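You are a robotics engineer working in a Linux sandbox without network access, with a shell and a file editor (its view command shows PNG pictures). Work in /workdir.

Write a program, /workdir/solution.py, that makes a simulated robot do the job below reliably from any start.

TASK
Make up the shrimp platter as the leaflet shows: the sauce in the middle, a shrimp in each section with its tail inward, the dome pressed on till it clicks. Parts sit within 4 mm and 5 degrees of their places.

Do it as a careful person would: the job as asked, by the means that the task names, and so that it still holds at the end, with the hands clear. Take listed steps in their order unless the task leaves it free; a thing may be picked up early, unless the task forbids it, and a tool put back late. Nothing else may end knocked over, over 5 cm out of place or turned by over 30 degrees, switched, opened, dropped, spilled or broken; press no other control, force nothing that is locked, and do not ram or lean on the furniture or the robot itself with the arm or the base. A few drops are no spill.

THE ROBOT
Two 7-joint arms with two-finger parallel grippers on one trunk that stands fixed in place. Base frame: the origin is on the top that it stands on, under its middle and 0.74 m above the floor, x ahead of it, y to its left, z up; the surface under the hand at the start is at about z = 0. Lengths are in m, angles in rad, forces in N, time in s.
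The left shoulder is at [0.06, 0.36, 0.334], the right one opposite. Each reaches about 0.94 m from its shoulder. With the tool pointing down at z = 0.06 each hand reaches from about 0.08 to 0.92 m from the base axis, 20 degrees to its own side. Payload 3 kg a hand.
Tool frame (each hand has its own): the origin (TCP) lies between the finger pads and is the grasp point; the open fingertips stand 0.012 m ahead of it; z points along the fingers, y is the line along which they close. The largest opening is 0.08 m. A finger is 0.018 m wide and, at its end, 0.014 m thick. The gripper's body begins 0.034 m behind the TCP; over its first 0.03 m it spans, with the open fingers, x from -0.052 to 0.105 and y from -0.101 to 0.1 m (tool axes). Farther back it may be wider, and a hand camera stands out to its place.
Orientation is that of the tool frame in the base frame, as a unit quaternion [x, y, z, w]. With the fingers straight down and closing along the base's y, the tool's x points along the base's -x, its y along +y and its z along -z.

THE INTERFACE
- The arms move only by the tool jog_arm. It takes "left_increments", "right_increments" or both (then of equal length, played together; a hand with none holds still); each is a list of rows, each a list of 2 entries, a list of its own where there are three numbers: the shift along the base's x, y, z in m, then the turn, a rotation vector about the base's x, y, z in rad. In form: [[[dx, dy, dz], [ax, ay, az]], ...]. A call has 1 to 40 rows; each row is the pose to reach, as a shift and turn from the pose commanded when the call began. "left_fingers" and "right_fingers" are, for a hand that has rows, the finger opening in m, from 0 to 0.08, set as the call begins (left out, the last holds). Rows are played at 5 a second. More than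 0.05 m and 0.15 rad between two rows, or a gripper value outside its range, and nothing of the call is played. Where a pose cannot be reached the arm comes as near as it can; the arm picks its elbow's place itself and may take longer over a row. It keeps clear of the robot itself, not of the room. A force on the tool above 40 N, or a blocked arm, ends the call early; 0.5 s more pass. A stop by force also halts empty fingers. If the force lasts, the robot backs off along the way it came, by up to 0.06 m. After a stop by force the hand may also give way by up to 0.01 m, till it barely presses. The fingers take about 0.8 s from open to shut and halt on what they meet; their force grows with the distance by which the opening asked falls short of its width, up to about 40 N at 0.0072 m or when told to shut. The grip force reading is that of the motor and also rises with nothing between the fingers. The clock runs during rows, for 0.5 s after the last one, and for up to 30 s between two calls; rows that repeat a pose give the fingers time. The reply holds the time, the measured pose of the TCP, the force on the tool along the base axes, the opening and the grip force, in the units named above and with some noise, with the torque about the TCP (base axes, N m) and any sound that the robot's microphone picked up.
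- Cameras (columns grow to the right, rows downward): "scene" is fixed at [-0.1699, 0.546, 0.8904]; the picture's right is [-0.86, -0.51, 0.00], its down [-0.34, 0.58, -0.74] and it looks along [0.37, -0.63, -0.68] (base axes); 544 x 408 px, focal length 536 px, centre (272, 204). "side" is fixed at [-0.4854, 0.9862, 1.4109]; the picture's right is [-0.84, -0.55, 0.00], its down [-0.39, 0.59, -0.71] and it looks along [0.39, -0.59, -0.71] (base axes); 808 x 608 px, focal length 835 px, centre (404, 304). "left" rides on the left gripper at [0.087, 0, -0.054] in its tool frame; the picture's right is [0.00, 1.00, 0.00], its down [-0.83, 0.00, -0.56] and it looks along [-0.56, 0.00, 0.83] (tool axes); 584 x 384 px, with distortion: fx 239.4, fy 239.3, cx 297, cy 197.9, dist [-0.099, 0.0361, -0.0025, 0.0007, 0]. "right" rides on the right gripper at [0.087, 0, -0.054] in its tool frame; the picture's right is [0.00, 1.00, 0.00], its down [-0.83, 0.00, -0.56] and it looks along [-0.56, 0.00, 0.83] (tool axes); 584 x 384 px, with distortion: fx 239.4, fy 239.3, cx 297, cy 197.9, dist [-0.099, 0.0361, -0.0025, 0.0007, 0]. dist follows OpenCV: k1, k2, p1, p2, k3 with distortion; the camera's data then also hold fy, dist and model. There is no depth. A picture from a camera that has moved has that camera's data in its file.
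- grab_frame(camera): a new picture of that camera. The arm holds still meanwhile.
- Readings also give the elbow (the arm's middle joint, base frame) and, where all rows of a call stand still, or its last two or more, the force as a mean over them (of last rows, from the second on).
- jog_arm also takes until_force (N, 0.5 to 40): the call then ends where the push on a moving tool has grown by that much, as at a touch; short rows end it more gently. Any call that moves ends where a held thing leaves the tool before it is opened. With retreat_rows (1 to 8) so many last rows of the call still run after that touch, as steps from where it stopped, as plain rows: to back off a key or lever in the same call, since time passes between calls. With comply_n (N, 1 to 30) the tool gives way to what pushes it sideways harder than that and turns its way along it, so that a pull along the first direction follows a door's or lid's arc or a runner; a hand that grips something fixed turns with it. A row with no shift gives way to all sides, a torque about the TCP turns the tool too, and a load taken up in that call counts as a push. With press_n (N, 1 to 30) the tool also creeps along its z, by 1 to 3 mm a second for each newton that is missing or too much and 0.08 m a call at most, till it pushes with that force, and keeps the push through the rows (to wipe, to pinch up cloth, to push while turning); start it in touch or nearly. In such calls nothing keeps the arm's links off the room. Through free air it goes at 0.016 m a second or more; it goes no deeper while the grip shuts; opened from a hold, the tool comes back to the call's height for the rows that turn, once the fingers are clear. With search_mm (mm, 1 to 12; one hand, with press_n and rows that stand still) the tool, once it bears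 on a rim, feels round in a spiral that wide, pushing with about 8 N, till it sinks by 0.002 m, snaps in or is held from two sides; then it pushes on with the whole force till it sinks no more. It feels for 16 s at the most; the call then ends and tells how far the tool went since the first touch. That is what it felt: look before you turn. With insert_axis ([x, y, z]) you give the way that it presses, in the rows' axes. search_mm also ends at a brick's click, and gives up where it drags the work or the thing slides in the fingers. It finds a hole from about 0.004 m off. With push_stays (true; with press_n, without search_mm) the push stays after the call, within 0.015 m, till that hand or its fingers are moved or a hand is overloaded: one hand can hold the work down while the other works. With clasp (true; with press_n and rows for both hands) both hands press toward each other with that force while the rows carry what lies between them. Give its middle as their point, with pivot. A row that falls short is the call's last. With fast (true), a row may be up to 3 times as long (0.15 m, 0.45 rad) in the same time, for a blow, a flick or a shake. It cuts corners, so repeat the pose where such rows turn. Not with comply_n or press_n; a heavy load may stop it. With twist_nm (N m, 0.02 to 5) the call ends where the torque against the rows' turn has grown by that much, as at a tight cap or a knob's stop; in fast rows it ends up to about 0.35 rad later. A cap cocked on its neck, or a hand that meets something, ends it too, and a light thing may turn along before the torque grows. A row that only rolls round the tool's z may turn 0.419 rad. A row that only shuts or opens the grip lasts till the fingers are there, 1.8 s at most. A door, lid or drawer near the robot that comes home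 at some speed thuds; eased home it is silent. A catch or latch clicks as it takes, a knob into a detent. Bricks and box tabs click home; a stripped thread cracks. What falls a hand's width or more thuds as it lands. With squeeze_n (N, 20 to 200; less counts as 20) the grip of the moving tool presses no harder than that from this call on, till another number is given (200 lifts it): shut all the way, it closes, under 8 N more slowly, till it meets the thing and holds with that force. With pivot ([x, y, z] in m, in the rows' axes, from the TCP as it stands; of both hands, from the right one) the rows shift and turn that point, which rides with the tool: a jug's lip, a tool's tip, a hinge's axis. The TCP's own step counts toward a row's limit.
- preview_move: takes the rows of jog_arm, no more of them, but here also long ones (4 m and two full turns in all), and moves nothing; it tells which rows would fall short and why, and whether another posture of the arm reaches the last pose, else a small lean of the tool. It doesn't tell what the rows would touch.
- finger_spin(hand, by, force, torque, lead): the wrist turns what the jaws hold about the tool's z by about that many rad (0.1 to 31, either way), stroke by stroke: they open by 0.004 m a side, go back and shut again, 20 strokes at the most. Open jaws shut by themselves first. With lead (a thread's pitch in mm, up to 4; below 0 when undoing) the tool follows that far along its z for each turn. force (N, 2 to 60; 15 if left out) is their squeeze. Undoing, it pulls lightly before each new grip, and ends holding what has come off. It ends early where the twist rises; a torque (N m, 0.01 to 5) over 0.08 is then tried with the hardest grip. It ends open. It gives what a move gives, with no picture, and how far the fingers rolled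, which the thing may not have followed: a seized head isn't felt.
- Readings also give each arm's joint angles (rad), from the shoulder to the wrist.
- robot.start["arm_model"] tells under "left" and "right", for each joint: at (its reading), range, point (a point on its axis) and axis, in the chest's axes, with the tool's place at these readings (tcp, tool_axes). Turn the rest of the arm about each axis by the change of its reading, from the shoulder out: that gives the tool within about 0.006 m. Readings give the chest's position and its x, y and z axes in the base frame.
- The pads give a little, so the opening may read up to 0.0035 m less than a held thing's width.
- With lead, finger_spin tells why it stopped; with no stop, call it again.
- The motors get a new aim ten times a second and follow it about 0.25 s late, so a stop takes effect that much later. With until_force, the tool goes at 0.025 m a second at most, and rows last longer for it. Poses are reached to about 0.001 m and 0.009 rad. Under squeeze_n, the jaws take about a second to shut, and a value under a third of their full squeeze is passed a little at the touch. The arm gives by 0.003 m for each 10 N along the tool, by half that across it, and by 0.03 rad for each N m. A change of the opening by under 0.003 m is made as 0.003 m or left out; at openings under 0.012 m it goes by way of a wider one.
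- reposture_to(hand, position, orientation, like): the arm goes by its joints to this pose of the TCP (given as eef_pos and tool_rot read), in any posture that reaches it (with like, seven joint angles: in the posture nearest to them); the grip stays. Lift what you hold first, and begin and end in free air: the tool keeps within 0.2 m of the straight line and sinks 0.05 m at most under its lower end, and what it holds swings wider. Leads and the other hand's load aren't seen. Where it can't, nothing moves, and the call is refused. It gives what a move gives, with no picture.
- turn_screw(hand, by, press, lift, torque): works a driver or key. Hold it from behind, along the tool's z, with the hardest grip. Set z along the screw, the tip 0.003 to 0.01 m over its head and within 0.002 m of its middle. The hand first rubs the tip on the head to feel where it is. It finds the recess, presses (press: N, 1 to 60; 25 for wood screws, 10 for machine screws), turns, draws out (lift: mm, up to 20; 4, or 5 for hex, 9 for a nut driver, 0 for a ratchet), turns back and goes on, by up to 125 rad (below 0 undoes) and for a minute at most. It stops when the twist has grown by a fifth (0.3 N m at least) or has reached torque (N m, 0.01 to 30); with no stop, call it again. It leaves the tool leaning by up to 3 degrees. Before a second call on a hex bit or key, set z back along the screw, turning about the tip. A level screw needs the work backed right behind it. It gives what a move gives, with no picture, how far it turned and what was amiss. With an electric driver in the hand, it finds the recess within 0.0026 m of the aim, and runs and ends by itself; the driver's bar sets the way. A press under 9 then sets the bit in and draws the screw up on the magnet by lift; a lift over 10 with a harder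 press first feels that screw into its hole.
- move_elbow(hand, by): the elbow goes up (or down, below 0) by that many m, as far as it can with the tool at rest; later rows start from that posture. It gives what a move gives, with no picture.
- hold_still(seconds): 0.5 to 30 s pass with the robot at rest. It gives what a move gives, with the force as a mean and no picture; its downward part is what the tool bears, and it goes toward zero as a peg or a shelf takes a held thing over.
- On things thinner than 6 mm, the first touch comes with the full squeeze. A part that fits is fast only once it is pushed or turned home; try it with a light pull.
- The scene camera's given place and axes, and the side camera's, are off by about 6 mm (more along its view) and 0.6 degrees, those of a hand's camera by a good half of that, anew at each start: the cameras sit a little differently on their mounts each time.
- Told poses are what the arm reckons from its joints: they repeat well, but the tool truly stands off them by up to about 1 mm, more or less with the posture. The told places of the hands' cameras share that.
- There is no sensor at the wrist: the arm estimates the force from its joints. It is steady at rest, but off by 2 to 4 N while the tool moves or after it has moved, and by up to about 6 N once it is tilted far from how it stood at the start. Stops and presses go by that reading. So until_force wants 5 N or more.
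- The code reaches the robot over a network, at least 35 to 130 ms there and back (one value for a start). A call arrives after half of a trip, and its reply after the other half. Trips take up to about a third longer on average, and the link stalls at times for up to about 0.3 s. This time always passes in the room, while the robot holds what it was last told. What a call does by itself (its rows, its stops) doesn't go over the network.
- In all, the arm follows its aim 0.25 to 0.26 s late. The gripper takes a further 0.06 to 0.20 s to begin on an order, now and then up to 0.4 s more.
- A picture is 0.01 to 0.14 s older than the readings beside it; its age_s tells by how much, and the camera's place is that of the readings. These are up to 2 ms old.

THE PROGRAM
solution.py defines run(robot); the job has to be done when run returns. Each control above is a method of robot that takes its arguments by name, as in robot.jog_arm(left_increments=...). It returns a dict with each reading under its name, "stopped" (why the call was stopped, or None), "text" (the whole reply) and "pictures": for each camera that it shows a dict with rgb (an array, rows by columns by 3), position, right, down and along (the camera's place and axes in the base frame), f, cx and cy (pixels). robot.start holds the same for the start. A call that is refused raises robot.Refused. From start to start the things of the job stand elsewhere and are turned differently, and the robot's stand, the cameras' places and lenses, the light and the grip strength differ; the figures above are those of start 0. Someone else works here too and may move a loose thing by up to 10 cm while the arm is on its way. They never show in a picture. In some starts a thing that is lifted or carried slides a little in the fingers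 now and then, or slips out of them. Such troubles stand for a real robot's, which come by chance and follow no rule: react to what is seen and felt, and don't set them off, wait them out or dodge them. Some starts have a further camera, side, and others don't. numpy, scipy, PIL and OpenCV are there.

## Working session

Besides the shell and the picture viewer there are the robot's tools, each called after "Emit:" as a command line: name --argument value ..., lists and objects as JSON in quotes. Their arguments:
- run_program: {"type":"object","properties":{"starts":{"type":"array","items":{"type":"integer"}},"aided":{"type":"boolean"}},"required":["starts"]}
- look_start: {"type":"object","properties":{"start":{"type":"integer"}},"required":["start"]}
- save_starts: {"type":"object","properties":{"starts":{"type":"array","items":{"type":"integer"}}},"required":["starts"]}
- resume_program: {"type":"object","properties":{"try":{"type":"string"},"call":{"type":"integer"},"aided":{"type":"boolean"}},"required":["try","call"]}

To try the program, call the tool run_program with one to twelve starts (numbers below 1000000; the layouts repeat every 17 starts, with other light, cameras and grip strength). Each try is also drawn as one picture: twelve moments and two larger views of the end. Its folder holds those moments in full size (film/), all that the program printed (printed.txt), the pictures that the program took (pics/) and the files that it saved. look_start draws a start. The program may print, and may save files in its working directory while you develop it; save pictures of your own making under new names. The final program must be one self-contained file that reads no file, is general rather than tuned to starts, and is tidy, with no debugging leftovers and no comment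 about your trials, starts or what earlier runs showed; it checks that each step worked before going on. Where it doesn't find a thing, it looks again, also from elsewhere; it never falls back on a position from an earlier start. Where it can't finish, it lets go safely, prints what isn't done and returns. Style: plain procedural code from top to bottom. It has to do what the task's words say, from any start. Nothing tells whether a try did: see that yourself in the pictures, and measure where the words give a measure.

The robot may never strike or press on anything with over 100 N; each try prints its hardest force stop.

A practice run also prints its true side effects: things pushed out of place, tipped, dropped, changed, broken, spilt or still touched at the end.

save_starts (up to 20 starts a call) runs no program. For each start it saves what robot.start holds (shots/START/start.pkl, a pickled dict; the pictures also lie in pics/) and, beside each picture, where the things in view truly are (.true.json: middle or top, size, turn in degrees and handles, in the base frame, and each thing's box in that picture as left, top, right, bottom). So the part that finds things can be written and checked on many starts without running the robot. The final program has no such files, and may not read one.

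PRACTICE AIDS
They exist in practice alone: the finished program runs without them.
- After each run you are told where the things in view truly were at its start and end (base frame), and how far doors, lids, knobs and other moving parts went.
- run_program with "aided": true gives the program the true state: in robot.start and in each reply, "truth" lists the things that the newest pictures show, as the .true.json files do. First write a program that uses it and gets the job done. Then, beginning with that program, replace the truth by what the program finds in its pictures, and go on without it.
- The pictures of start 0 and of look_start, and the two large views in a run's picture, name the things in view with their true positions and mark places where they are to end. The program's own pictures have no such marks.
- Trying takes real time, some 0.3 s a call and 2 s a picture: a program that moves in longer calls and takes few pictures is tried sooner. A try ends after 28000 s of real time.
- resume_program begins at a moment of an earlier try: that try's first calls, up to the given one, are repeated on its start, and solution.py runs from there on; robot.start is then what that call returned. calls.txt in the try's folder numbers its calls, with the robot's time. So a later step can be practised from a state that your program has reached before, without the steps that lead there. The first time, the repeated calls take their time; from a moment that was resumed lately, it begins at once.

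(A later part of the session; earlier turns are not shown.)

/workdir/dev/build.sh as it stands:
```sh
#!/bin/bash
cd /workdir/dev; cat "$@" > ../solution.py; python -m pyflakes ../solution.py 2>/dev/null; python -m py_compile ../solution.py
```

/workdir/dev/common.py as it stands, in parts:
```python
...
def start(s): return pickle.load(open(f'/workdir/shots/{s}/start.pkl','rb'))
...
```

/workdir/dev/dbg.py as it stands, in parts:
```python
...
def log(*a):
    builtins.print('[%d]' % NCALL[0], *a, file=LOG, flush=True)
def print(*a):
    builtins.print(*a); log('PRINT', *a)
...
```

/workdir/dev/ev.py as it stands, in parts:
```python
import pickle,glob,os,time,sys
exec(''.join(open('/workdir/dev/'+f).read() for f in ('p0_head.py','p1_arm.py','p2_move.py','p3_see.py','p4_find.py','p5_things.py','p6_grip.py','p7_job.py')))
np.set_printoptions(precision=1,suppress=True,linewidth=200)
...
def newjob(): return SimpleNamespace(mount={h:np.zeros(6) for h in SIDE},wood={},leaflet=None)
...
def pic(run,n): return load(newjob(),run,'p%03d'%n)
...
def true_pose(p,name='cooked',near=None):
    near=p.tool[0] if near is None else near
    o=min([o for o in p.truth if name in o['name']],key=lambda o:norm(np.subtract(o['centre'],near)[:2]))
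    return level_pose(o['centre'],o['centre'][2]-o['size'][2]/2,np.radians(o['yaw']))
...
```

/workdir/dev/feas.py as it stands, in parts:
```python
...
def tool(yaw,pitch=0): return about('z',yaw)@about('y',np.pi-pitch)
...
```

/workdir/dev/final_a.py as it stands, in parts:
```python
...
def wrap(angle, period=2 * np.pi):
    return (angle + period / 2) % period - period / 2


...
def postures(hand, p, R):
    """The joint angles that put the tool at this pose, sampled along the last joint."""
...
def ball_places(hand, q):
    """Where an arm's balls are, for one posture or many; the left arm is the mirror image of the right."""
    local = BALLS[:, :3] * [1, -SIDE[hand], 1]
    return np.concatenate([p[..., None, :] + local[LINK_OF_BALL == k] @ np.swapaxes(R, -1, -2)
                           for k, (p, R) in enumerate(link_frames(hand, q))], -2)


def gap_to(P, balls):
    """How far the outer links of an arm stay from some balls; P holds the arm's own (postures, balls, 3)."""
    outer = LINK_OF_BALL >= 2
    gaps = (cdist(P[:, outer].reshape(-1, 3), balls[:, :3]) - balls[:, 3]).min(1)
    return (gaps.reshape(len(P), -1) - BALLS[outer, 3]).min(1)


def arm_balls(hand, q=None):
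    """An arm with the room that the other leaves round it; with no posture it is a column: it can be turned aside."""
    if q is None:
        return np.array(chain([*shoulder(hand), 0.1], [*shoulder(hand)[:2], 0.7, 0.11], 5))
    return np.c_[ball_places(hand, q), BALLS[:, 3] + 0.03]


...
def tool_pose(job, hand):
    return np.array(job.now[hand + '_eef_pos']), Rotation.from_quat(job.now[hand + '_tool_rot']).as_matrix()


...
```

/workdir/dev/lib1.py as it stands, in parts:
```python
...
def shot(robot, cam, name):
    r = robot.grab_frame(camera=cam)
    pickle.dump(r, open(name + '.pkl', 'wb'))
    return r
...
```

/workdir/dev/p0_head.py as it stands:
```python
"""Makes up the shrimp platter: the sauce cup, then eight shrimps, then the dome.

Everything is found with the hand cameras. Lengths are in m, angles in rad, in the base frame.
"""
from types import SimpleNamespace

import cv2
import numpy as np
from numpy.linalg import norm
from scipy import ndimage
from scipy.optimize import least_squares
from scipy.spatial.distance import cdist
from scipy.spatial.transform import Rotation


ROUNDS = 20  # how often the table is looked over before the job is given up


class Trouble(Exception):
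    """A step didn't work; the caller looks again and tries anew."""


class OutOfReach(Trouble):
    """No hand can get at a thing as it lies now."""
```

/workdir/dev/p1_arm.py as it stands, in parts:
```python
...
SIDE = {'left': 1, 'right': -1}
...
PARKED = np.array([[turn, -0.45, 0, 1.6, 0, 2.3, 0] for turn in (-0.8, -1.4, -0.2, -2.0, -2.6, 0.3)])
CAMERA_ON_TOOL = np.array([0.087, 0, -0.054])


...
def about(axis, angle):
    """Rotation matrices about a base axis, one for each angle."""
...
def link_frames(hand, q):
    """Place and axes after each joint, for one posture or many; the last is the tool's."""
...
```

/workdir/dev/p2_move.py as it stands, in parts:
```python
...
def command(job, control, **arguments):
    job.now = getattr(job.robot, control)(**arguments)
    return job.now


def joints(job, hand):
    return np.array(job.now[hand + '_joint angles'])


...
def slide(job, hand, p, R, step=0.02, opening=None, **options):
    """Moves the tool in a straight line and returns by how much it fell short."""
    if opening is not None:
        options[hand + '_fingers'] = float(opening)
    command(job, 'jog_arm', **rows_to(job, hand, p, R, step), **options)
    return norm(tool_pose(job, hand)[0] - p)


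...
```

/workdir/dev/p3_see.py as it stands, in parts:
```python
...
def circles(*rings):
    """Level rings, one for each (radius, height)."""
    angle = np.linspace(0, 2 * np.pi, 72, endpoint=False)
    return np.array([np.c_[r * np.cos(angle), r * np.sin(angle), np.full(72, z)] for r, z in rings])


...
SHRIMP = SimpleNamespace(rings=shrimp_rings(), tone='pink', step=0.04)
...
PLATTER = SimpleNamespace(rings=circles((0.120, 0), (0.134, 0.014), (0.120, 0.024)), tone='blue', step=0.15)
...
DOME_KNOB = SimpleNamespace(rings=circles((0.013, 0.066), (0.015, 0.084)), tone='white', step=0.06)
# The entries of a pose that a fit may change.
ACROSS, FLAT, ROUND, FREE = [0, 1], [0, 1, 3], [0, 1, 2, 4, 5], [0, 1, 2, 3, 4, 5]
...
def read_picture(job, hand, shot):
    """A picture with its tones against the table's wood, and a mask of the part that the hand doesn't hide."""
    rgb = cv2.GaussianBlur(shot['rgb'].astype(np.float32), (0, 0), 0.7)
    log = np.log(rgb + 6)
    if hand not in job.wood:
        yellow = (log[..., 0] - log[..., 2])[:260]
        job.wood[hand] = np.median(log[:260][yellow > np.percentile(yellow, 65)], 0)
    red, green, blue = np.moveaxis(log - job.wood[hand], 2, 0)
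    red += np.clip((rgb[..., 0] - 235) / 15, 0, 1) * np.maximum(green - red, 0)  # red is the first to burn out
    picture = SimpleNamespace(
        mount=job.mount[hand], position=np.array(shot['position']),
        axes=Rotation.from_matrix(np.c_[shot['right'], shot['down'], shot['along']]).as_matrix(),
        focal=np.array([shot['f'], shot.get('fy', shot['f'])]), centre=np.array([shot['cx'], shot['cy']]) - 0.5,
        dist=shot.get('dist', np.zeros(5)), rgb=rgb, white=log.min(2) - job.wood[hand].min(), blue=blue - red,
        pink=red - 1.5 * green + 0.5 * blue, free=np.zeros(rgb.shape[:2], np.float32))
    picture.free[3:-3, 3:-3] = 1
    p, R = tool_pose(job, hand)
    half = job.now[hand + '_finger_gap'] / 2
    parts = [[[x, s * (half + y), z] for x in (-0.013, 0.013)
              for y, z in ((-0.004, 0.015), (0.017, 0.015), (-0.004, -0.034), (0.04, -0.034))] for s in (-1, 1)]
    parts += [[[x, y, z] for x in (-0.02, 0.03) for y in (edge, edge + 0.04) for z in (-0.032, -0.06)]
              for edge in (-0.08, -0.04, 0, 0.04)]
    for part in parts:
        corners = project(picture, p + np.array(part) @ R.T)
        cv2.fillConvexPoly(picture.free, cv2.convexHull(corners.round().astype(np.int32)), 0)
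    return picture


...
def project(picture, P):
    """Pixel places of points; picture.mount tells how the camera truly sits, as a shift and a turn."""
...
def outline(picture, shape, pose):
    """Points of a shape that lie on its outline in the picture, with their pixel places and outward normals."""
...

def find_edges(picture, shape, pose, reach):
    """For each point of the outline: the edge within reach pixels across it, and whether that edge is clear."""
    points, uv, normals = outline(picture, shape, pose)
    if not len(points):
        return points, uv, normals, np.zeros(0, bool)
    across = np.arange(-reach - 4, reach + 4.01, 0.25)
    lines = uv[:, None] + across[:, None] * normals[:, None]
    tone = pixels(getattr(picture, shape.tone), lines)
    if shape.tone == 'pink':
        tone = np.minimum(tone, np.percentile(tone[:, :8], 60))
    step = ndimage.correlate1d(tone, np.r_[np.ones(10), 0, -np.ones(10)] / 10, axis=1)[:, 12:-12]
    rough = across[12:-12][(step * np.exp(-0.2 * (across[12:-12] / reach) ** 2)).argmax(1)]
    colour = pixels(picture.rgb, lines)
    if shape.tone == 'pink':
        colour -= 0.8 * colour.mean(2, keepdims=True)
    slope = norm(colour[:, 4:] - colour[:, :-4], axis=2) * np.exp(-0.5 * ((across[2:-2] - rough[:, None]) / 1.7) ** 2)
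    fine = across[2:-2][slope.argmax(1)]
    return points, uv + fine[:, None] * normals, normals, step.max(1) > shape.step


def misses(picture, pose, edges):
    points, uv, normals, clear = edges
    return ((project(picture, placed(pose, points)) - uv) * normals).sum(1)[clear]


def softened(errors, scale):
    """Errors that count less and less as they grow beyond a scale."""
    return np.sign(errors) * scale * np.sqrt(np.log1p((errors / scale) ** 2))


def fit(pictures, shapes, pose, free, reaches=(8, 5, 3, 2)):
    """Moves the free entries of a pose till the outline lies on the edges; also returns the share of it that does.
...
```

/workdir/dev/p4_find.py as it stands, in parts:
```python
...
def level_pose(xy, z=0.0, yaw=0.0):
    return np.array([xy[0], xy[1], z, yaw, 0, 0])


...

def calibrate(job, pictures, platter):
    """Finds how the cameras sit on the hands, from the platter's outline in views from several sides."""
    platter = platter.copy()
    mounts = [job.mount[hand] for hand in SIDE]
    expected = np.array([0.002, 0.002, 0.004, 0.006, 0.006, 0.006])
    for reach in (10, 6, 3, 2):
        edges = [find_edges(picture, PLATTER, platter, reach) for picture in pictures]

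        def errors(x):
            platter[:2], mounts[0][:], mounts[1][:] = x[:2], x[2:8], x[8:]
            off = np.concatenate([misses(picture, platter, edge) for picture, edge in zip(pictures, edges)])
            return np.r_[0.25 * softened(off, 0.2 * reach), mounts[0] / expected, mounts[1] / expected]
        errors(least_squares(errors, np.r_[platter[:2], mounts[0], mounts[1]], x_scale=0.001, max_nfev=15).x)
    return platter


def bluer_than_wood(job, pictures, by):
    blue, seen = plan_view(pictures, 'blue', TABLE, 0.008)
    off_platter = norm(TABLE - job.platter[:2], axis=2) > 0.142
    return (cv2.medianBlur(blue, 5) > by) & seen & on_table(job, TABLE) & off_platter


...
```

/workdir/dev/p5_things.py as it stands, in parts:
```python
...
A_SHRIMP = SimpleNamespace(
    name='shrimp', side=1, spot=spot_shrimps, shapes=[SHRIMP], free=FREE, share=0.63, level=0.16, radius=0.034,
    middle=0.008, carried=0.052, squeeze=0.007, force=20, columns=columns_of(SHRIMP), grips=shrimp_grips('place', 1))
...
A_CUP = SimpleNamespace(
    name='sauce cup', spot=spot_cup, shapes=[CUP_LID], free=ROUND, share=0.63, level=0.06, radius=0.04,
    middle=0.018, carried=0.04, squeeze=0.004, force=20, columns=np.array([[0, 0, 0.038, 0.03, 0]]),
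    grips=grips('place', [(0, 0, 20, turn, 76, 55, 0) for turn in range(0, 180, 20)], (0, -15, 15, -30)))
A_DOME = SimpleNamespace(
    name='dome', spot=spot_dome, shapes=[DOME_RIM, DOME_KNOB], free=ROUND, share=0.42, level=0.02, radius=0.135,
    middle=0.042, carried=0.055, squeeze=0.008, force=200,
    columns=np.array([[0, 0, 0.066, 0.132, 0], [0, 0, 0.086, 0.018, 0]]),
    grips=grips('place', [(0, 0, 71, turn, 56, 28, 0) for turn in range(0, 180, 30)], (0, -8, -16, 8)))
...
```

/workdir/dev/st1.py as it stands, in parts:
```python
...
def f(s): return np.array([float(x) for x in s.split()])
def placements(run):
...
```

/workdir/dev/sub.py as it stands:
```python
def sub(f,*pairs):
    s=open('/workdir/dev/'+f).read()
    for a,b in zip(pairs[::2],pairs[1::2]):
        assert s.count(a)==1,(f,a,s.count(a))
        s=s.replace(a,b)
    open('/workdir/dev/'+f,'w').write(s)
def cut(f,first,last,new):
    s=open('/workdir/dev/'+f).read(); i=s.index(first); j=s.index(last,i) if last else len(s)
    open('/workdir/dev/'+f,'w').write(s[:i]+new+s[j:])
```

```bash
cd /workdir/dev; cp -r /workdir/dev /workdir/dev_bak_a 2>/dev/null; cat > e1.py <<'E'
from sub import *
sub('p1_arm.py',"""CAMERA_ON_TOOL = np.array([0.087, 0, -0.054])
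""","""CAMERA_ON_TOOL = np.array([0.0867, 0, -0.054])
CAMERA_AXES = np.array([[0, -0.827, -0.5622], [1, 0, 0], [0, -0.5622, 0.827]])  # right, down, along, as columns
""")
sub('p3_see.py',"""    picture = SimpleNamespace(
        mount=job.mount[hand], position=np.array(shot['position']),
        axes=Rotation.from_matrix(np.c_[shot['right'], shot['down'], shot['along']]).as_matrix(),
""","""    p, R = tool_pose(job, hand)
    half = job.now[hand + '_finger_gap'] / 2
    picture = SimpleNamespace(
        mount=job.mount[hand], position=p + R @ CAMERA_ON_TOOL, axes=R @ CAMERA_AXES,
        seams=p + np.concatenate([(SEAM.lines + [0, half, 0]) * [1, s, 1] for s in (-1, 1)]) @ R.T,
""","""    picture.free[3:-3, 3:-3] = 1
    p, R = tool_pose(job, hand)
    half = job.now[hand + '_finger_gap'] / 2
""","""    picture.free[3:-3, 3:-3] = 1
""","""# The entries of a pose that""","""# The two lines along which a dark pad meets its white finger, in the tool's axes, with y from the pad's face.
SEAM = SimpleNamespace(lines=np.linspace([[10.3, 8.65, 7], [7, 8.65, -5.4]], [[10.3, 8.65, -1], [-2, 8.65, -5.4]],
                                         6, axis=1) / 1000, tone='white', step=0.3)
# The entries of a pose that""")
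cut('p3_see.py','def find_edges','    across = np.arange(-reach - 4','''def edges_across(picture, shape, points, uv, normals, reach):
    """For each point: the edge within reach pixels of it along its normal, and whether that edge is clear."""
    if not len(points):
        return points, uv, normals, np.zeros(0, bool)
''')
sub('p3_see.py',"""def misses(""",'''def find_edges(picture, shape, pose, reach):
    return edges_across(picture, shape, *outline(picture, shape, pose), reach)


def find_seams(picture, reach):
    uv = project(picture, picture.seams)
    normals = np.gradient(uv, axis=1)[..., ::-1] * [1, -1]
    normals *= np.sign(normals[..., :1] * (uv[..., 0].mean() - uv[..., :1])) / norm(normals, axis=2, keepdims=True)
    return edges_across(picture, SEAM, picture.seams.reshape(-1, 3), uv.reshape(-1, 2), normals.reshape(-1, 2), reach)


def misses(''')
cut('p4_find.py','def calibrate','def bluer_than_wood','''def calibrate(job, pictures, platter):
    """Finds how the cameras sit on the hands, from the fingers and the platter's outline in several views."""
    platter = platter.copy()
    mounts = [job.mount[hand] for hand in SIDE]
    expected = np.array([0.002, 0.002, 0.004, 0.006, 0.006, 0.006])
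    for reach in (10, 6, 3, 2):
        views = [(picture, find_edges(picture, PLATTER, platter, reach), find_seams(picture, 2 * reach))
                 for picture in pictures]

        def errors(x):
            platter[:2], mounts[0][:], mounts[1][:] = x[:2], x[2:8], x[8:]
            far = np.concatenate([misses(picture, platter, rim) for picture, rim, _ in views])
            near = np.concatenate([misses(picture, np.zeros(6), seams) for picture, _, seams in views])
            return np.r_[0.25 * softened(far, 0.2 * reach), SW * softened(near, 0.4 * reach),
                         mounts[0] / expected, mounts[1] / expected]
        errors(least_squares(errors, np.r_[platter[:2], mounts[0], mounts[1]], x_scale=0.001, max_nfev=15).x)
    return platter


''')
E
python e1.py; cat > t6.py <<'E'
import ev
from ev import *
from st1 import placements
RUNS=sorted(os.path.basename(r) for r in glob.glob('/workdir/runs/039*')+glob.glob('/workdir/runs/04[016]*'))
import re
def old_pose(run,n):
    for l in open(f'/workdir/runs/{run}/log.txt'):
        m=re.search(r'locate shrimp pic \[%d\] \((\S+) (\S+) (\S+) y(\S+) l(\S+)\)'%n,l)
        if m: v=[float(x) for x in m.groups()]; return level_pose(v[:2],v[2],np.radians(v[3])),v[4]
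def evaluate(sws,runs=RUNS):
    out={sw:[] for sw in sws}; cal={sw:[] for sw in sws}
    for run in runs:
        P=[pic(run,n) for n in range(12)]; plat=pic(run,12).job.platter
        T=[o for p in P for o in p.truth if 'blue shrimp' in o['name']][-1]['centre']
        PL=list(placements('/workdir/runs/'+run))[:12]; Q={n:pic(run,n) for q in PL for n in (q['n'],q['n2'])}
        for sw in sws:
            ev.SW=sw; job=newjob()
            for p in P+list(Q.values()): p.mount=job.mount[p.hand]
            pl=calibrate(job,P,plat)
            far=np.concatenate([misses(p,pl,find_edges(p,PLATTER,pl,2)) for p in P])
            near=[np.mean([((project(p,e[0])-e[1])*e[2]).sum(1) for p in P if p.hand==h for e in [find_seams(p,10)]],0) for h in SIDE]
            cal[sw].append(np.r_[(pl[:2]-T[:2])*1000,np.median(abs(far)),job.mount['left']*1000,job.mount['right']*1000,near[0],near[1]])
            for q in PL:
                row=[np.sign(q['dir']),q['ryaw']-q['eyaw']]
                for n in (q['n'],q['n2']):
                    o,l=old_pose(run,n)
                    if l>0: break
                    p=Q[n]; new,share=fit([p],[SHRIMP],o,FLAT,(6,4,2)); A=about('z',o[3])[:2,:2]
                    tr=true_pose(p,near=o[:3])
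                    row+=[*((new-o)[:2]@A*1000),*((new-tr)[:2]@A*1000),*((o-tr)[:2]@A*1000)]
                else: out[sw].append(row)
    return out,cal
if __name__=='__main__':
    sws=[float(a) for a in sys.argv[1:]]
    out,cal=evaluate(sws); pickle.dump((out,cal),open('cal_%s.pkl'%sys.argv[1],'wb'))
    np.set_printoptions(precision=2)
    for sw in sws:
        A=np.array(out[sw]); C=np.array(cal[sw]); f=A[:,0]
        print('SW',sw,len(A),'platter err',C[:,:2].mean(0),C[:,:2].std(0),'rim',C[:,2].mean().round(3)); print(' mounts',C[:,3:15].mean(0),C[:,3:15].std(0))
        N=np.r_[C[:,15:39],C[:,39:]]; print(' seams',N.mean(0).reshape(4,6)[:,[0,5]].tolist().__repr__()[:0],N.mean(0),N.std(0).mean())
        for k in (1.5,2):
            y=A[:,1]+k*A[:,2]; print(' k',k,'yaw sd old %.2f new %.2f; mean %.2f flip %.2f rest %.2f'%(A[:,1].std(),y.std(),y.mean(),(y*f).mean(),(y-(y*f).mean()*f).std()))
        print(' pre new',A[:,4:6].mean(0),(A[:,4:6]*f[:,None]).mean(0),A[:,4:6].std(0),'old',A[:,6:8].std(0),'| post new',A[:,10:12].mean(0),(A[:,10:12]*f[:,None]).mean(0),A[:,10:12].std(0),'old',A[:,12:14].std(0))
E
(timeout 560 python t6.py 0 > o0.txt 2>&1 &); timeout 560 python t6.py 2 > o2.txt 2>&1; sleep 5; cat o0.txt o2.txt
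```

```text
SW 0.0 129 platter err [-0.06 -0.02] [0.33 0.29] rim 0.249
 mounts [-0.   -0.15 -1.52 -0.26 -0.24 -0.24 -0.31  0.06 -2.34  1.08 -0.9  -0.44] [1.3  1.94 3.2  3.68 2.72 2.13 1.64 1.47 2.89 2.79 2.27 3.97]
 seams  [-0.16  0.05  0.09  0.1   0.12  0.16  0.57  0.42  0.48  0.43  0.46  0.43 -0.83 -0.75 -0.6  -0.63 -0.57 -0.57 -0.06 -0.17 -0.12 -0.1  -0.11 -0.08] 0.9260556638709851
 k 1.5 yaw sd old 1.75 new 1.34; mean -0.37 flip -0.68 rest 1.19
 k 2 yaw sd old 1.75 new 1.36; mean -0.33 flip -0.71 rest 1.19
 pre new [-0.22 -0.35] [-0.56 -0.3 ] [0.75 0.57] old [0.91 0.71] | post new [-0.22 -0.29] [-0.37 -0.24] [0.58 0.56] old [0.73 0.71]
SW 2.0 129 platter err [-0.11 -0.02] [0.33 0.29] rim 0.249
 mounts [ 0.08 -0.46 -1.54 -0.95 -0.53 -0.42 -0.01 -0.18 -2.38  0.59 -1.55 -1.02] [1.56 2.14 3.27 3.39 2.82 2.64 1.97 1.66 3.01 3.06 2.27 4.18]
 seams  [-0.13 -0.04  0.    0.03  0.05  0.07  0.01 -0.   -0.02 -0.02 -0.01 -0.   -0.13 -0.1   0.05 -0.01  0.05  0.12 -0.02 -0.03  0.03  0.01  0.05  0.04] 0.12644913466963836
 k 1.5 yaw sd old 1.75 new 1.54; mean -0.51 flip -1.06 rest 1.19
 k 2 yaw sd old 1.75 new 1.66; mean -0.51 flip -1.23 rest 1.20
 pre new [-0.31 -0.27] [-0.82 -0.18] [0.91 0.44] old [0.91 0.71] | post new [-0.31 -0.22] [-0.61 -0.12] [0.72 0.43] old [0.73 0.71]
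```

```bash
cd /workdir/dev; cp ../dev_bak_a/p3_see.py ../dev_bak_a/p4_find.py .; cat > e1.py <<'E'
from sub import *
sub('p3_see.py',"""    picture = SimpleNamespace(
        mount=job.mount[hand], position=np.array(shot['position']),
        axes=Rotation.from_matrix(np.c_[shot['right'], shot['down'], shot['along']]).as_matrix(),
""","""    p, R = tool_pose(job, hand)
    picture = SimpleNamespace(
        mount=job.mount[hand], position=p + R @ CAMERA_ON_TOOL, axes=R @ CAMERA_AXES,
""","""    picture.free[3:-3, 3:-3] = 1
    p, R = tool_pose(job, hand)
""","""    picture.free[3:-3, 3:-3] = 1
""")
s=open('t6.py').read()
s=s.replace("ev.SW=sw; job=newjob()","dr,dz=sw; PLATTER.rings=circles((0.120+dr/1000,0),(0.134+dr/1000,0.014+dz/1000),(0.120+dr/1000,0.024+dz/1000)); job=newjob()")
s=s.replace("            near=[np.mean([((project(p,e[0])-e[1])*e[2]).sum(1) for p in P if p.hand==h for e in [find_seams(p,10)]],0) for h in SIDE]\n","").replace(",near[0],near[1]","")
s=s.replace("sws=[float(a) for a in sys.argv[1:]]","sws=[eval(a) for a in sys.argv[1:]]")
s='\n'.join(l for l in s.split('\n') if 'seams' not in l)
open('t6.py','w').write(s)
E
python e1.py; (timeout 560 python t6.py "(-0.5,0)" "(-1,0)" > o0.txt 2>&1 &); timeout 560 python t6.py "(0,-1)" "(0,-2)" > o2.txt 2>&1; sleep 8; cat o0.txt o2.txt
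```

```text
SW (-0.5, 0) 129 platter err [-0.08 -0.05] [0.33 0.29] rim 0.249
 mounts [ 0.09 -0.1  -0.71 -0.08 -0.58 -0.23 -0.6   0.02 -1.53  0.97  0.29 -0.56] [1.3  1.98 3.21 3.57 2.83 2.21 1.58 1.51 2.89 2.97 2.54 3.97]
 k 1.5 yaw sd old 1.75 new 1.35; mean -0.40 flip -0.71 rest 1.19
 k 2 yaw sd old 1.75 new 1.40; mean -0.36 flip -0.76 rest 1.22
 pre new [-0.23 -0.37] [-0.59 -0.35] [0.77 0.63] old [0.91 0.71] | post new [-0.24 -0.3 ] [-0.35 -0.26] [0.58 0.59] old [0.73 0.71]
SW (-1, 0) 129 platter err [-0.09 -0.08] [0.33 0.3 ] rim 0.249
 mounts [ 0.14 -0.    0.12  0.28 -0.77 -0.24 -0.87  0.02 -0.71  1.    1.35 -0.52] [1.28 1.98 3.21 3.55 2.88 2.19 1.48 1.46 2.87 3.19 2.96 3.91]
 k 1.5 yaw sd old 1.75 new 1.38; mean -0.43 flip -0.73 rest 1.22
 k 2 yaw sd old 1.75 new 1.45; mean -0.40 flip -0.78 rest 1.27
 pre new [-0.26 -0.4 ] [-0.6  -0.43] [0.79 0.72] old [0.91 0.71] | post new [-0.24 -0.33] [-0.31 -0.32] [0.6  0.67] old [0.73 0.71]
SW (0, -1) 129 platter err [-0.08 -0.01] [0.32 0.29] rim 0.248
 mounts [-0.01 -0.33 -0.57 -0.21 -0.24 -0.1  -0.32 -0.09 -1.38  1.25 -0.87 -0.44] [1.32 1.95 3.21 3.67 2.72 2.15 1.64 1.45 2.88 2.66 2.31 3.99]
 k 1.5 yaw sd old 1.75 new 1.56; mean -0.55 flip -1.10 rest 1.19
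 k 2 yaw sd old 1.75 new 1.67; mean -0.56 flip -1.27 rest 1.17
 pre new [-0.34 -0.37] [-0.85 -0.36] [0.96 0.58] old [0.91 0.71] | post new [-0.33 -0.31] [-0.58 -0.27] [0.71 0.56] old [0.73 0.71]
SW (0, -2) 129 platter err [-0.1  -0.01] [0.32 0.3 ] rim 0.249
 mounts [-0.01 -0.51  0.4  -0.14 -0.26  0.11 -0.32 -0.25 -0.41  1.43 -0.88 -0.5 ] [1.32 1.94 3.2  3.75 2.73 2.17 1.65 1.44 2.89 2.59 2.32 4.03]
 k 1.5 yaw sd old 1.75 new 1.84; mean -0.74 flip -1.52 rest 1.19
 k 2 yaw sd old 1.75 new 2.07; mean -0.82 flip -1.84 rest 1.17
 pre new [-0.46 -0.39] [-1.13 -0.41] [1.19 0.6 ] old [0.91 0.71] | post new [-0.43 -0.33] [-0.79 -0.31] [0.87 0.57] old [0.73 0.71]
```

```bash
cd /workdir/dev; cat > t7.py <<'E'
import ev,re
from ev import *
RUNS=sorted(os.path.basename(r) for r in glob.glob('/workdir/runs/039*')+glob.glob('/workdir/runs/04[016]*'))
np.set_printoptions(precision=2)
rows={}
for run in RUNS:
    P=[pic(run,n) for n in range(12)]; plat=pic(run,12).job.platter; job=newjob()
    for p in P: p.mount=job.mount[p.hand]
    pl=calibrate(job,P,plat); pickle.dump((job.mount,pl),open(f'cal2_{run}.pkl','wb'))
    for l in open(f'/workdir/runs/{run}/log.txt'):
        m=re.search(r'locate (sauce cup|dome|shrimp) pic \[(\d+)\] \((\S+) (\S+) (\S+) y(\S+) l0.0\)',l)
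        if m and int(m.group(2))<50+100*(m.group(1)!='shrimp'):
            v=[float(x) for x in m.groups()[2:]]; o=level_pose(v[:2],v[2],np.radians(v[3])); p=pic(run,int(m.group(2))); p.mount=job.mount[p.hand]
            kind={'sauce cup':A_CUP,'dome':A_DOME,'shrimp':A_SHRIMP}[m.group(1)]
            tr=true_pose(p,{'sauce cup':'cocktail','dome':'dome','shrimp':'cooked'}[m.group(1)],o[:3])
            a,sh=fit([p],kind.shapes,o,[e for e in kind.free if e in FLAT],(6,4,2)); b,_=fit([p],kind.shapes,a,kind.free,(4,2))
            x=p.tool[1][:2,0]/norm(p.tool[1][:2,0]); B=np.array([x,[-x[1],x[0]]])
            rows.setdefault((m.group(1),round(v[2]*1000)),[]).append([*(B@(a-tr)[:2]*1000),*(B@(b-tr)[:2]*1000),(b-a)[2]*1000,np.degrees(wrap(a[3]-tr[3]))*(kind is A_SHRIMP),*((a-tr)[:2]@about('z',o[3])[:2,:2]*1000)])
for k,A in sorted(rows.items()):
    A=np.array(A); print(k,len(A),'med',np.median(A,0),'mad',1.48*np.median(abs(A-np.median(A,0)),0))
E
timeout 570 python t7.py
```

```text
('dome', 0) 29 med [ 0.15  0.02  0.53  0.05 -0.86  0.    0.07  0.1 ] mad [0.57 0.67 0.34 0.72 0.23 0.   0.53 0.59]
('sauce cup', 7) 17 med [ 0.05  0.29  0.49  0.27  0.31  0.    0.1  -0.05] mad [0.3  0.54 0.4  0.44 0.38 0.   0.62 0.62]
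('sauce cup', 8) 32 med [ 0.15  0.18 -0.34  0.13 -0.81  0.   -0.08 -0.16] mad [0.48 0.3  0.52 0.27 0.45 0.   0.4  0.31]
('shrimp', 0) 42 med [ 0.56  0.46  0.54  0.4  -0.08 -0.12 -0.28 -0.47] mad [0.37 0.44 0.66 0.52 0.82 0.56 0.89 0.49]
('shrimp', 7) 115 med [ 0.32  0.17 -0.05  0.25 -0.46 -0.12 -0.16 -0.21] mad [0.48 0.55 0.82 0.61 0.93 0.79 0.59 0.6 ]
('shrimp', 8) 149 med [ 0.58  0.1   0.01  0.15 -0.64 -0.06 -0.21 -0.35] mad [0.5  0.65 0.76 0.68 0.71 0.54 0.84 0.58]
```

```bash
cd /workdir/runs/045_start411; python - <<'E'
import glob,os
L=[l.split() for l in open('calls.txt')]
pics=sorted(int(os.path.basename(f)[:3]) for f in glob.glob('pics/*.json') if not f.startswith('pics/000'))
G=[int(l[0]) for l in L if l[3]=='grab_frame']
d=0
for g,p in zip(G,pics):
    if p-g!=d: print('refusals before call',g,'pic',p,':',p-g-d); d=p-g
def show(a,b):
    t=float(L[a-2][1])
    for l in L[a-1:b]:
        print('%s:%s%.1f'%(l[0],l[3][0],float(l[1])-t),end=' '); t=float(l[1])
    print()
show(360,400); show(650,685)
E
```

```text
refusals before call 6 pic 7 : 1
refusals before call 9 pic 11 : 1
refusals before call 13 pic 16 : 1
refusals before call 19 pic 24 : 2
refusals before call 26 pic 32 : 1
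refusals before call 29 pic 36 : 1
refusals before call 33 pic 41 : 1
refusals before call 37 pic 46 : 1
refusals before call 44 pic 55 : 2
refusals before call 48 pic 60 : 1
refusals before call 58 pic 72 : 2
refusals before call 74 pic 91 : 3
refusals before call 80 pic 98 : 1
refusals before call 89 pic 109 : 2
refusals before call 107 pic 129 : 2
refusals before call 113 pic 136 : 1
refusals before call 120 pic 144 : 1
refusals before call 123 pic 148 : 1
refusals before call 142 pic 169 : 2
refusals before call 148 pic 176 : 1
refusals before call 168 pic 198 : 2
refusals before call 179 pic 210 : 1
refusals before call 194 pic 226 : 1
refusals before call 206 pic 239 : 1
refusals before call 221 pic 255 : 1
refusals before call 232 pic 267 : 1
refusals before call 252 pic 288 : 1
refusals before call 263 pic 300 : 1
refusals before call 281 pic 319 : 1
refusals before call 306 pic 346 : 2
refusals before call 327 pic 368 : 1
refusals before call 348 pic 392 : 3
refusals before call 373 pic 420 : 3
refusals before call 391 pic 439 : 1
refusals before call 417 pic 466 : 1
refusals before call 447 pic 497 : 1
refusals before call 471 pic 522 : 1
refusals before call 489 pic 541 : 1
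refusals before call 520 pic 573 : 1
refusals before call 552 pic 606 : 1
refusals before call 576 pic 631 : 1
refusals before call 608 pic 664 : 1
refusals before call 640 pic 697 : 1
refusals before call 657 pic 727 : 13
refusals before call 670 pic 741 : 1
refusals before call 702 pic 774 : 1
refusals before call 729 pic 802 : 1
refusals before call 767 pic 841 : 1
360:r1.8 361:j0.7 362:j1.8 363:j2.5 364:j1.2 365:j2.3 366:r2.6 367:r1.7 368:r2.3 369:r2.5 370:r2.4 371:j1.3 372:h1.0 373:g0.1 374:j1.0 375:h1.1 376:g0.0 377:p0.2 378:j1.7 379:j3.2 380:j6.3 381:j1.8 382:r2.6 383:r1.1 384:r0.9 385:r1.0 386:r1.0 387:r1.0 388:r1.0 389:j0.8 390:h1.0 391:g0.0 392:j1.7 393:j2.6 394:j1.1 395:j1.8 396:h1.0 397:g0.0 398:r1.6 399:r1.1 400:j0.7 
650:j0.9 651:r2.0 652:r2.0 653:r1.7 654:r1.8 655:r2.1 656:h1.0 657:g0.1 658:r2.9 659:h1.1 660:g0.0 661:r2.3 662:r1.9 663:h1.1 664:g0.0 665:r2.5 666:r2.3 667:r2.0 668:r1.9 669:h1.0 670:g0.1 671:r2.3 672:h1.1 673:g0.0 674:r2.5 675:h1.0 676:g0.1 677:r9.1 678:h1.0 679:g0.1 680:r2.5 681:r2.3 682:h1.1 683:g0.0 684:r2.4 685:r0.9 
```

```bash
cd /workdir/runs/045_start411; sed -n '640,651p' calls.txt | tr '\n' ';'; cat > /workdir/solution.py <<'E'
def run(robot):
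    print(robot.start['text'][:1500])
E
```

```text
640 901.1 s grab_frame;641 902.9 s reposture_to;642 904.4 s reposture_to;643 905.4 s hold_still;644 905.4 s grab_frame;645 914.9 s jog_arm;646 916.3 s jog_arm;647 917.7 s jog_arm;648 918.8 s jog_arm;649 919.6 s jog_arm;650 920.5 s jog_arm;651 922.5 s reposture_to;
```

Emit:
resume_program --try "045_start411" --call 648

```text
start 411: the program ran to its end; ended at 892 s after 0 calls; force stops 0; side effects: none; picture: runs/047_start411/film.png
truly, at the start (base frame, m): blue shrimp platter middle [0.269, 0.2, 0.012], turned 88.0 degrees; cocktail sauce cup middle [0.203, -0.083, 0.026], turned 27.0 degrees; cooked shrimp middle [0.405, -0.343, 0.008], turned -166.0 degrees; cooked shrimp middle [0.371, 0.011, 0.008], turned -162.0 degrees; cooked shrimp middle [0.242, 0.005, 0.008], turned 152.0 degrees; cooked shrimp middle [0.469, 0.2, 0.008], turned 16.0 degrees; cooked shrimp middle [0.4, -0.185, 0.016], turned 107.0 degrees; cooked shrimp middle [0.034, -0.186, 0.008], turned 167.0 degrees; cooked shrimp middle [0.485, 0.009, 0.008], turned -43.0 degrees; cooked shrimp middle [0.3, -0.225, 0.016], turned -31.0 degrees; clear platter dome middle [0.354, 0.514, 0.042], turned 7.0 degrees; shrimp platter leaflet middle [0.592, -0.265, 0.133], turned -90.0 degrees; blue cutting board middle [0.308, -0.16, 0.004], turned -90.0 degrees; chicken piece middle [0.317, -0.36, 0.02], turned -97.0 degrees
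truly, at the end (base frame, m): blue shrimp platter middle [0.269, 0.201, 0.012], turned 88.0 degrees; cocktail sauce cup middle [0.269, 0.202, 0.025], turned 27.0 degrees; cooked shrimp middle [0.267, 0.113, 0.015], turned -93.0 degrees; cooked shrimp middle [0.207, 0.139, 0.015], turned -138.0 degrees; cooked shrimp middle [0.33, 0.263, 0.015], turned 41.0 degrees; cooked shrimp middle [0.184, 0.201, 0.015], turned -167.0 degrees; cooked shrimp middle [0.355, 0.201, 0.015], turned 0.0 degrees; cooked shrimp middle [0.268, 0.288, 0.015], turned 90.0 degrees; cooked shrimp middle [0.207, 0.262, 0.015], turned 132.0 degrees; cooked shrimp middle [0.328, 0.141, 0.015], turned -47.0 degrees; clear platter dome middle [0.354, 0.514, 0.042], turned 7.0 degrees; blue cutting board middle [0.308, -0.16, 0.004], turned -90.0 degrees
truly, parts that move: third window sash turns from 0 (shut) to 80 (open) degrees: 0 at the start, 0 to 0 on the way, 0 at the end
time: 891.6
left_eef_pos: [0.2619, 0.5291, 0.671]
left_tool_rot: [-0.342, 0.929, -0.047, -0.133]
left_force: [1.2, 0.7, 0.8]
left_torque: [0.16, 0.25, 0.11]
left_finger_gap: 0.08
left_gripper_force: 0.0
left_joint angles: [0.194, -0.595, -0.471, 1.588, -0.166, 2.34, 0.431]
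left_elbow: [-0.047, 0.419, 0.6372]
right_eef_pos: [0.2519, 0.2109, 0.1695]
right_tool_rot: [0.951, -0.255, 0.169, 0.045]
right_force: [2.3, -1.7, 0.9]
right_torque: [0.43, 0.25, -0.03]
right_finger_gap: 0.08
right_gripper_force: 0.1
right_joint angles: [1.878, 0.492, -0.599, 1.943, -0.087, 0.883, -1.234]
right_elbow: [0.0409, -0.1461, 0.5799]
left joints allow a turn about the tool's z of: [4.189, 0.0]
chest position: [0.0001, 0.0001, 0.334]
chest axes: [[1.0, 0.0, 0.0], [0.0, 1.0, 0.0], [0.0, 0.0, 1.0]]
```

```bash
cd /workdir/dev; cat > x1.py <<'E'

def run(robot):
    job = SimpleNamespace(robot=robot, now=robot.start)
    np.set_printoptions(precision=3, suppress=True)
    print(robot.start['text'][:700])
    q0 = joints(job, 'left')
    for turn in (-1.4, -0.2, -0.8, -2.0):
        q = PARKED[0].copy(); q[0] = turn
        p, R = link_frames('left', q)[-1]
        try:
            command(job, 'reposture_to', hand='left', position=p.tolist(), orientation=Rotation.from_matrix(R).as_quat().tolist(), like=q.tolist())
            print(turn, joints(job, 'left'), job.now['stopped'])
        except robot.Refused as e: print(turn, 'refused', e)
E
./build.sh p0_head.py p1_arm.py p2_move.py x1.py >/dev/null
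```

```text
(no output)
```

Emit:
resume_program --try "045_start411" --call 644

```text
start 411: the program ran to its end; ended at 887 s after 4 calls; force stops 0; side effects: none; picture: runs/048_start411/film.png
truly, at the start (base frame, m): blue shrimp platter middle [0.269, 0.2, 0.012], turned 88.0 degrees; cocktail sauce cup middle [0.203, -0.083, 0.026], turned 27.0 degrees; cooked shrimp middle [0.405, -0.343, 0.008], turned -166.0 degrees; cooked shrimp middle [0.371, 0.011, 0.008], turned -162.0 degrees; cooked shrimp middle [0.242, 0.005, 0.008], turned 152.0 degrees; cooked shrimp middle [0.469, 0.2, 0.008], turned 16.0 degrees; cooked shrimp middle [0.4, -0.185, 0.016], turned 107.0 degrees; cooked shrimp middle [0.034, -0.186, 0.008], turned 167.0 degrees; cooked shrimp middle [0.485, 0.009, 0.008], turned -43.0 degrees; cooked shrimp middle [0.3, -0.225, 0.016], turned -31.0 degrees; clear platter dome middle [0.354, 0.514, 0.042], turned 7.0 degrees; shrimp platter leaflet middle [0.592, -0.265, 0.133], turned -90.0 degrees; blue cutting board middle [0.308, -0.16, 0.004], turned -90.0 degrees; chicken piece middle [0.317, -0.36, 0.02], turned -97.0 degrees
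truly, at the end (base frame, m): blue shrimp platter middle [0.269, 0.201, 0.012], turned 88.0 degrees; cocktail sauce cup middle [0.269, 0.202, 0.025], turned 27.0 degrees; cooked shrimp middle [0.267, 0.113, 0.015], turned -93.0 degrees; cooked shrimp middle [0.207, 0.139, 0.015], turned -138.0 degrees; cooked shrimp middle [0.33, 0.263, 0.015], turned 41.0 degrees; cooked shrimp middle [0.184, 0.201, 0.015], turned -167.0 degrees; cooked shrimp middle [0.355, 0.201, 0.015], turned 0.0 degrees; cooked shrimp middle [0.268, 0.288, 0.015], turned 90.0 degrees; cooked shrimp middle [0.207, 0.262, 0.015], turned 132.0 degrees; cooked shrimp middle [0.328, 0.141, 0.015], turned -47.0 degrees; clear platter dome middle [0.354, 0.514, 0.042], turned 7.0 degrees; blue cutting board middle [0.308, -0.16, 0.004], turned -90.0 degrees
truly, parts that move: third window sash turns from 0 (shut) to 80 (open) degrees: 0 at the start, 0 to 0 on the way, 0 at the end
taken
-1.4 refused it found no way there; nothing moved
-0.2 refused it found no way there; nothing moved
-0.8 refused it found no way there; nothing moved
-2.0 refused it found no way there; nothing moved
```

```bash
cd /workdir/dev; cat > x1.py <<'E'

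def run(robot):
    job = SimpleNamespace(robot=robot, now=robot.start)
    np.set_printoptions(precision=3, suppress=True)
    command(job, 'hold_still', seconds=0.5)
    print([l for l in job.now['text'].split('\n') if 'joint' in l or 'pos' in l or 'elbow' in l])
    def attempt(q):
        p, R = link_frames('left', q)[-1]
        try:
            command(job, 'reposture_to', hand='left', position=p.tolist(), orientation=Rotation.from_matrix(R).as_quat().tolist(), like=q.tolist())
            print(q, joints(job, 'left'), job.now['stopped']); return True
        except robot.Refused as e: print(q, 'refused', e)
    q0 = joints(job, 'left')
    for k, d in ((6, 0.2), (5, -0.2), (3, 0.1), (1, 0.1), (0, -0.1), (0, 0.1)):
        attempt(q0 + d * np.eye(7)[k])
    p, R = tool_pose(job, 'right')
    for k in range(3):
        slide(job, 'right', p + (k + 1) * np.array([0.015, -0.015, 0]), R)
        if attempt(PARKED[1]): break
E
./build.sh p0_head.py p1_arm.py p2_move.py x1.py >/dev/null
```

```text
(no output)
```

Emit:
resume_program --try "045_start411" --call 644

```text
start 411: the program ran to its end; ended at 898 s after 11 calls; force stops 0; side effects: none; picture: runs/049_start411/film.png
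truly, at the start (base frame, m): blue shrimp platter middle [0.269, 0.2, 0.012], turned 88.0 degrees; cocktail sauce cup middle [0.203, -0.083, 0.026], turned 27.0 degrees; cooked shrimp middle [0.405, -0.343, 0.008], turned -166.0 degrees; cooked shrimp middle [0.371, 0.011, 0.008], turned -162.0 degrees; cooked shrimp middle [0.242, 0.005, 0.008], turned 152.0 degrees; cooked shrimp middle [0.469, 0.2, 0.008], turned 16.0 degrees; cooked shrimp middle [0.4, -0.185, 0.016], turned 107.0 degrees; cooked shrimp middle [0.034, -0.186, 0.008], turned 167.0 degrees; cooked shrimp middle [0.485, 0.009, 0.008], turned -43.0 degrees; cooked shrimp middle [0.3, -0.225, 0.016], turned -31.0 degrees; clear platter dome middle [0.354, 0.514, 0.042], turned 7.0 degrees; shrimp platter leaflet middle [0.592, -0.265, 0.133], turned -90.0 degrees; blue cutting board middle [0.308, -0.16, 0.004], turned -90.0 degrees; chicken piece middle [0.317, -0.36, 0.02], turned -97.0 degrees
truly, at the end (base frame, m): blue shrimp platter middle [0.269, 0.201, 0.012], turned 88.0 degrees; cocktail sauce cup middle [0.269, 0.202, 0.025], turned 27.0 degrees; cooked shrimp middle [0.267, 0.113, 0.015], turned -93.0 degrees; cooked shrimp middle [0.207, 0.139, 0.015], turned -138.0 degrees; cooked shrimp middle [0.33, 0.263, 0.015], turned 41.0 degrees; cooked shrimp middle [0.184, 0.201, 0.015], turned -167.0 degrees; cooked shrimp middle [0.355, 0.201, 0.015], turned 0.0 degrees; cooked shrimp middle [0.268, 0.288, 0.015], turned 90.0 degrees; cooked shrimp middle [0.207, 0.262, 0.015], turned 132.0 degrees; cooked shrimp middle [0.328, 0.141, 0.015], turned -47.0 degrees; clear platter dome middle [0.354, 0.514, 0.042], turned 7.0 degrees; blue cutting board middle [0.308, -0.16, 0.004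], turned -90.0 degrees
['left_eef_pos: [0.3227, 0.2788, 0.6628]', 'left_joint angles: [0.286, -0.449, 0.009, 1.599, 0.0, 2.3, -0.007]', 'left_elbow: [-0.001, 0.377, 0.6552]', 'right_eef_pos: [0.2518, 0.2109, 0.1695]', 'right_joint angles: [1.88, 0.492, -0.599, 1.943, -0.087, 0.883, -1.234]', 'right_elbow: [0.0409, -0.1461, 0.5799]', 'chest position: [0.0001, 0.0001, 0.334]']
[ 0.286 -0.449  0.009  1.599  0.     2.3    0.193] [ 0.267 -0.452  0.023  1.602  0.     2.297  0.183] None
[ 0.286 -0.449  0.009  1.599  0.     2.1   -0.007] [ 0.274 -0.449  0.014  1.599  0.005  2.101 -0.012] None
[ 0.286 -0.449  0.009  1.699  0.     2.3   -0.007] [ 0.274 -0.452  0.016  1.702  0.003  2.295 -0.014] None
[ 0.286 -0.349  0.009  1.599  0.     2.3   -0.007] [ 0.272 -0.351  0.019  1.6    0.005  2.299 -0.012] None
[ 0.186 -0.449  0.009  1.599  0.     2.3   -0.007] refused it found no way there; nothing moved
[ 0.386 -0.449  0.009  1.599  0.     2.3   -0.007] [ 0.368 -0.45   0.023  1.6    0.     2.297 -0.016] None
[-1.4  -0.45  0.    1.6   0.    2.3   0.  ] refused it found no way there; nothing moved
[-1.4  -0.45  0.    1.6   0.    2.3   0.  ] [-1.347 -0.449 -0.033  1.599 -0.009  2.304  0.023] None
```

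```bash
cd /workdir/dev; cat > t1.py <<'E'
from ev import *
q=np.array([1.88, 0.492, -0.599, 1.943, -0.087, 0.883, -1.234]); p,R=link_frames('right',q)[-1]
for k in range(3):
    Q=postures('right',p+k*np.array([0.015,-0.015,0]),R); qq=Q[norm(Q-q,axis=1).argmin()]
    P=ball_places('right',qq[None]); out=[]
    for t in (0.386,0.286,0.186,0,-0.2,-0.4,-0.6,-0.8,-1.1,-1.4):
        l=PARKED[0].copy(); l[0]=t; out.append(gap_to(P,arm_balls('left',l))[0]*1000)
    print(k,np.array(out),'column',gap_to(P,arm_balls('left'))*1000)
E
python t1.py
```

```text
0 [  2.8  -2.7  -7.5 -13.7 -16.1 -18.2 -26.2 -29.9 -26.2 -12.9] column [11.1]
1 [20.9 15.2 10.2  3.2 -0.2  0.9 -6.5 -9.8 -6.   6.9] column [32.2]
2 [39.2 33.3 28.2 20.7 16.4 16.4 13.7 10.7 14.4 27. ] column [53.2]
```

```bash
cat > /workdir/solution.py <<'E'
def run(robot):
    print('end')
E
cd /workdir/runs/045_start411; python - <<'E'
L=[l.split() for l in open('calls.txt')]
t=0
for l in L:
    d=float(l[1])-t; t=float(l[1])
    if l[3]=='jog_arm' and d>3.6: print('%s:%.1f'%(l[0],d),end=' ')
print()
t=float(L[768][1])
for l in L[769:]:
    print('%s:%s%.1f'%(l[0],l[3][0],float(l[1])-t),end=' '); t=float(l[1])
E
```

```text
293:6.3 380:6.3 435:6.4 478:6.4 603:6.4 645:9.5 
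770:g0.1 771:p0.7 772:j1.8 773:j3.1 774:j2.0 775:j2.1 776:j0.8 777:r1.1 778:r1.1 779:r1.1 780:r1.1 781:r0.9 782:r1.9 783:j0.7 784:h1.1 785:g0.0 786:j1.7 787:j3.1 788:j0.7 789:j1.0 790:j0.9 791:j2.2 792:j2.3 793:h1.0 794:g0.1 
```

```bash
cd /workdir/runs; python - <<'E'
import glob
for r in sorted(glob.glob('045*')+glob.glob('041*')):
    L=[l.split() for l in open(r+'/calls.txt')]
    t=float(L[-11][1]); print(r,end=' ')
    for l in L[-10:]:
        print('%s%.1f'%(l[3][0],float(l[1])-t),end=' '); t=float(l[1])
    print()
E
grep -h "press z" -B1 041*/log.txt 040*/log.txt | grep -v "^--" | cut -c1-200 | head -30
```

```text
041_start313 g0.1 j1.8 j3.0 j0.8 j3.6 j0.8 j2.4 j1.6 h1.1 g0.1 
041_start314 g0.0 j1.8 j2.9 j0.8 j3.5 j0.8 j1.8 j2.3 h1.1 g0.1 
041_start317 g0.0 j1.6 j3.0 j0.8 j3.5 j0.8 j2.1 j1.6 h1.0 g0.1 
041_start318 g0.0 j1.9 j2.8 j0.8 j3.5 j0.8 j2.0 j1.8 h1.0 g0.1 
041_start320 g0.1 j1.8 j2.9 j0.8 j3.6 j0.8 j2.2 j1.6 h1.1 g0.1 
041_start321 g0.1 j1.7 j3.0 j0.7 j3.6 j0.8 j2.0 j1.6 h1.1 g0.0 
045_start408 g0.2 j1.8 j3.0 j0.8 j3.7 j0.8 j2.1 j1.6 h1.2 g0.1 
045_start409 h1.1 g0.0 j1.8 j2.6 j3.5 j0.7 j1.8 j1.8 h1.0 g0.1 
045_start410 h1.2 g0.0 j1.9 j2.6 j3.6 j0.8 j1.8 j1.6 h1.3 g0.1 
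045_start411 g0.0 j1.7 j3.1 j0.7 j1.0 j0.9 j2.2 j2.3 h1.0 g0.1 
045_start412 h1.1 g0.1 j1.8 j2.8 j3.6 j0.7 j1.8 j1.6 h1.1 g0.1 
045_start413 g0.1 j1.7 j2.8 j0.8 j3.5 j0.8 j2.2 j1.6 h1.0 g0.1 
[644]   STOP jog_arm  'snap' {'press_n': 26, 'insert_axis': [0, 0, -1]}
[644]  press z [93.1, 662.8] [[-4.7, 2.3, 21.4], [-0.8, -0.7, 0.1]]
[490]   STOP jog_arm  'snap' {'press_n': 26, 'insert_axis': [0, 0, -1]}
[490]  press z [93.3, 662.8] [[-5.9, 3.4, 23.8], [2.1, 2.5, -0.6]]
[554]   STOP jog_arm  'snap' {'press_n': 26, 'insert_axis': [0, 0, -1]}
[554]  press z [98.3, 663.2] [[-11.6, -1.6, 26.2], [-1.0, 0.5, -0.7]]
[584]   STOP jog_arm  'snap' {'press_n': 26, 'insert_axis': [0, 0, -1]}
[584]  press z [662.7, 92.1] [[0.7, 1.3, -0.5], [-3.8, -8.4, 23.5]]
[409]   STOP jog_arm  'snap' {'press_n': 26, 'insert_axis': [0, 0, -1]}
[409]  press z [92.9, 662.7] [[-7.3, 2.5, 22.5], [-0.9, -0.5, 1.8]]
[359]   STOP jog_arm  'snap' {'press_n': 26, 'insert_axis': [0, 0, -1]}
[359]  press z [93.6, 662.3] [[-5.0, 2.7, 21.7], [-2.5, 0.5, 1.3]]
[468]   STOP jog_arm  'snap' {'press_n': 26, 'insert_axis': [0, 0, -1]}
[468]  press z [662.1, 93.1] [[2.4, -0.6, -2.0], [-5.1, -9.7, 25.8]]
[570]   STOP jog_arm  'snap' {'press_n': 26, 'insert_axis': [0, 0, -1]}
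[570]  press z [93.3, 662.5] [[-10.3, 0.9, 25.0], [1.1, -1.2, 1.2]]
[555]   STOP jog_arm  'snap' {'press_n': 26, 'insert_axis': [0, 0, -1]}
[555]  press z [92.7, 662.8] [[-5.4, -0.5, 20.6], [0.7, 0.5, -0.1]]
[526]   STOP jog_arm  'snap' {'press_n': 26, 'insert_axis': [0, 0, -1]}
[526]  press z [662.3, 93.6] [[0.4, -1.6, 0.4], [-4.2, -11.3, 24.1]]
[493]   STOP jog_arm  'snap' {'press_n': 26, 'insert_axis': [0, 0, -1]}
[493]  press z [93.2, 662.3] [[-6.4, 3.1, 24.3], [1.0, 1.1, 0.3]]
[513]   STOP jog_arm  'snap' {'press_n': 26, 'insert_axis': [0, 0, -1]}
[513]  press z [94.1, 662.7] [[-8.0, 7.6, 22.6], [0.2, 0.0, 0.3]]
```

```bash
cd /workdir/dev; tail -8 ../runs/045_start413/calls.txt | tr '\n' ';'; cat > x1.py <<'E'

def run(robot):
    job = SimpleNamespace(robot=robot, now=robot.start)
    hand = min(SIDE, key=lambda h: tool_pose(job, h)[0][2])
    for k in range(22):
        command(job, 'jog_arm', **{hand + '_increments': [[[0, 0, -0.0007], [0, 0, 0]]] * 2})
        print('%.1f' % (tool_pose(job, hand)[0][2] * 1000), job.now[hand + '_force'], job.now.get('heard', ''), job.now['stopped'] or '', end=' | ')
        if job.now[hand + '_force'][2] > 30: break
E
./build.sh p0_head.py p1_arm.py p2_move.py x1.py >/dev/null
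```

```text
377 536.5 s jog_arm;378 537.3 s jog_arm;379 540.8 s jog_arm;380 541.6 s jog_arm;381 543.8 s jog_arm;382 545.4 s jog_arm;383 546.4 s hold_still;384 546.5 s grab_frame;
```

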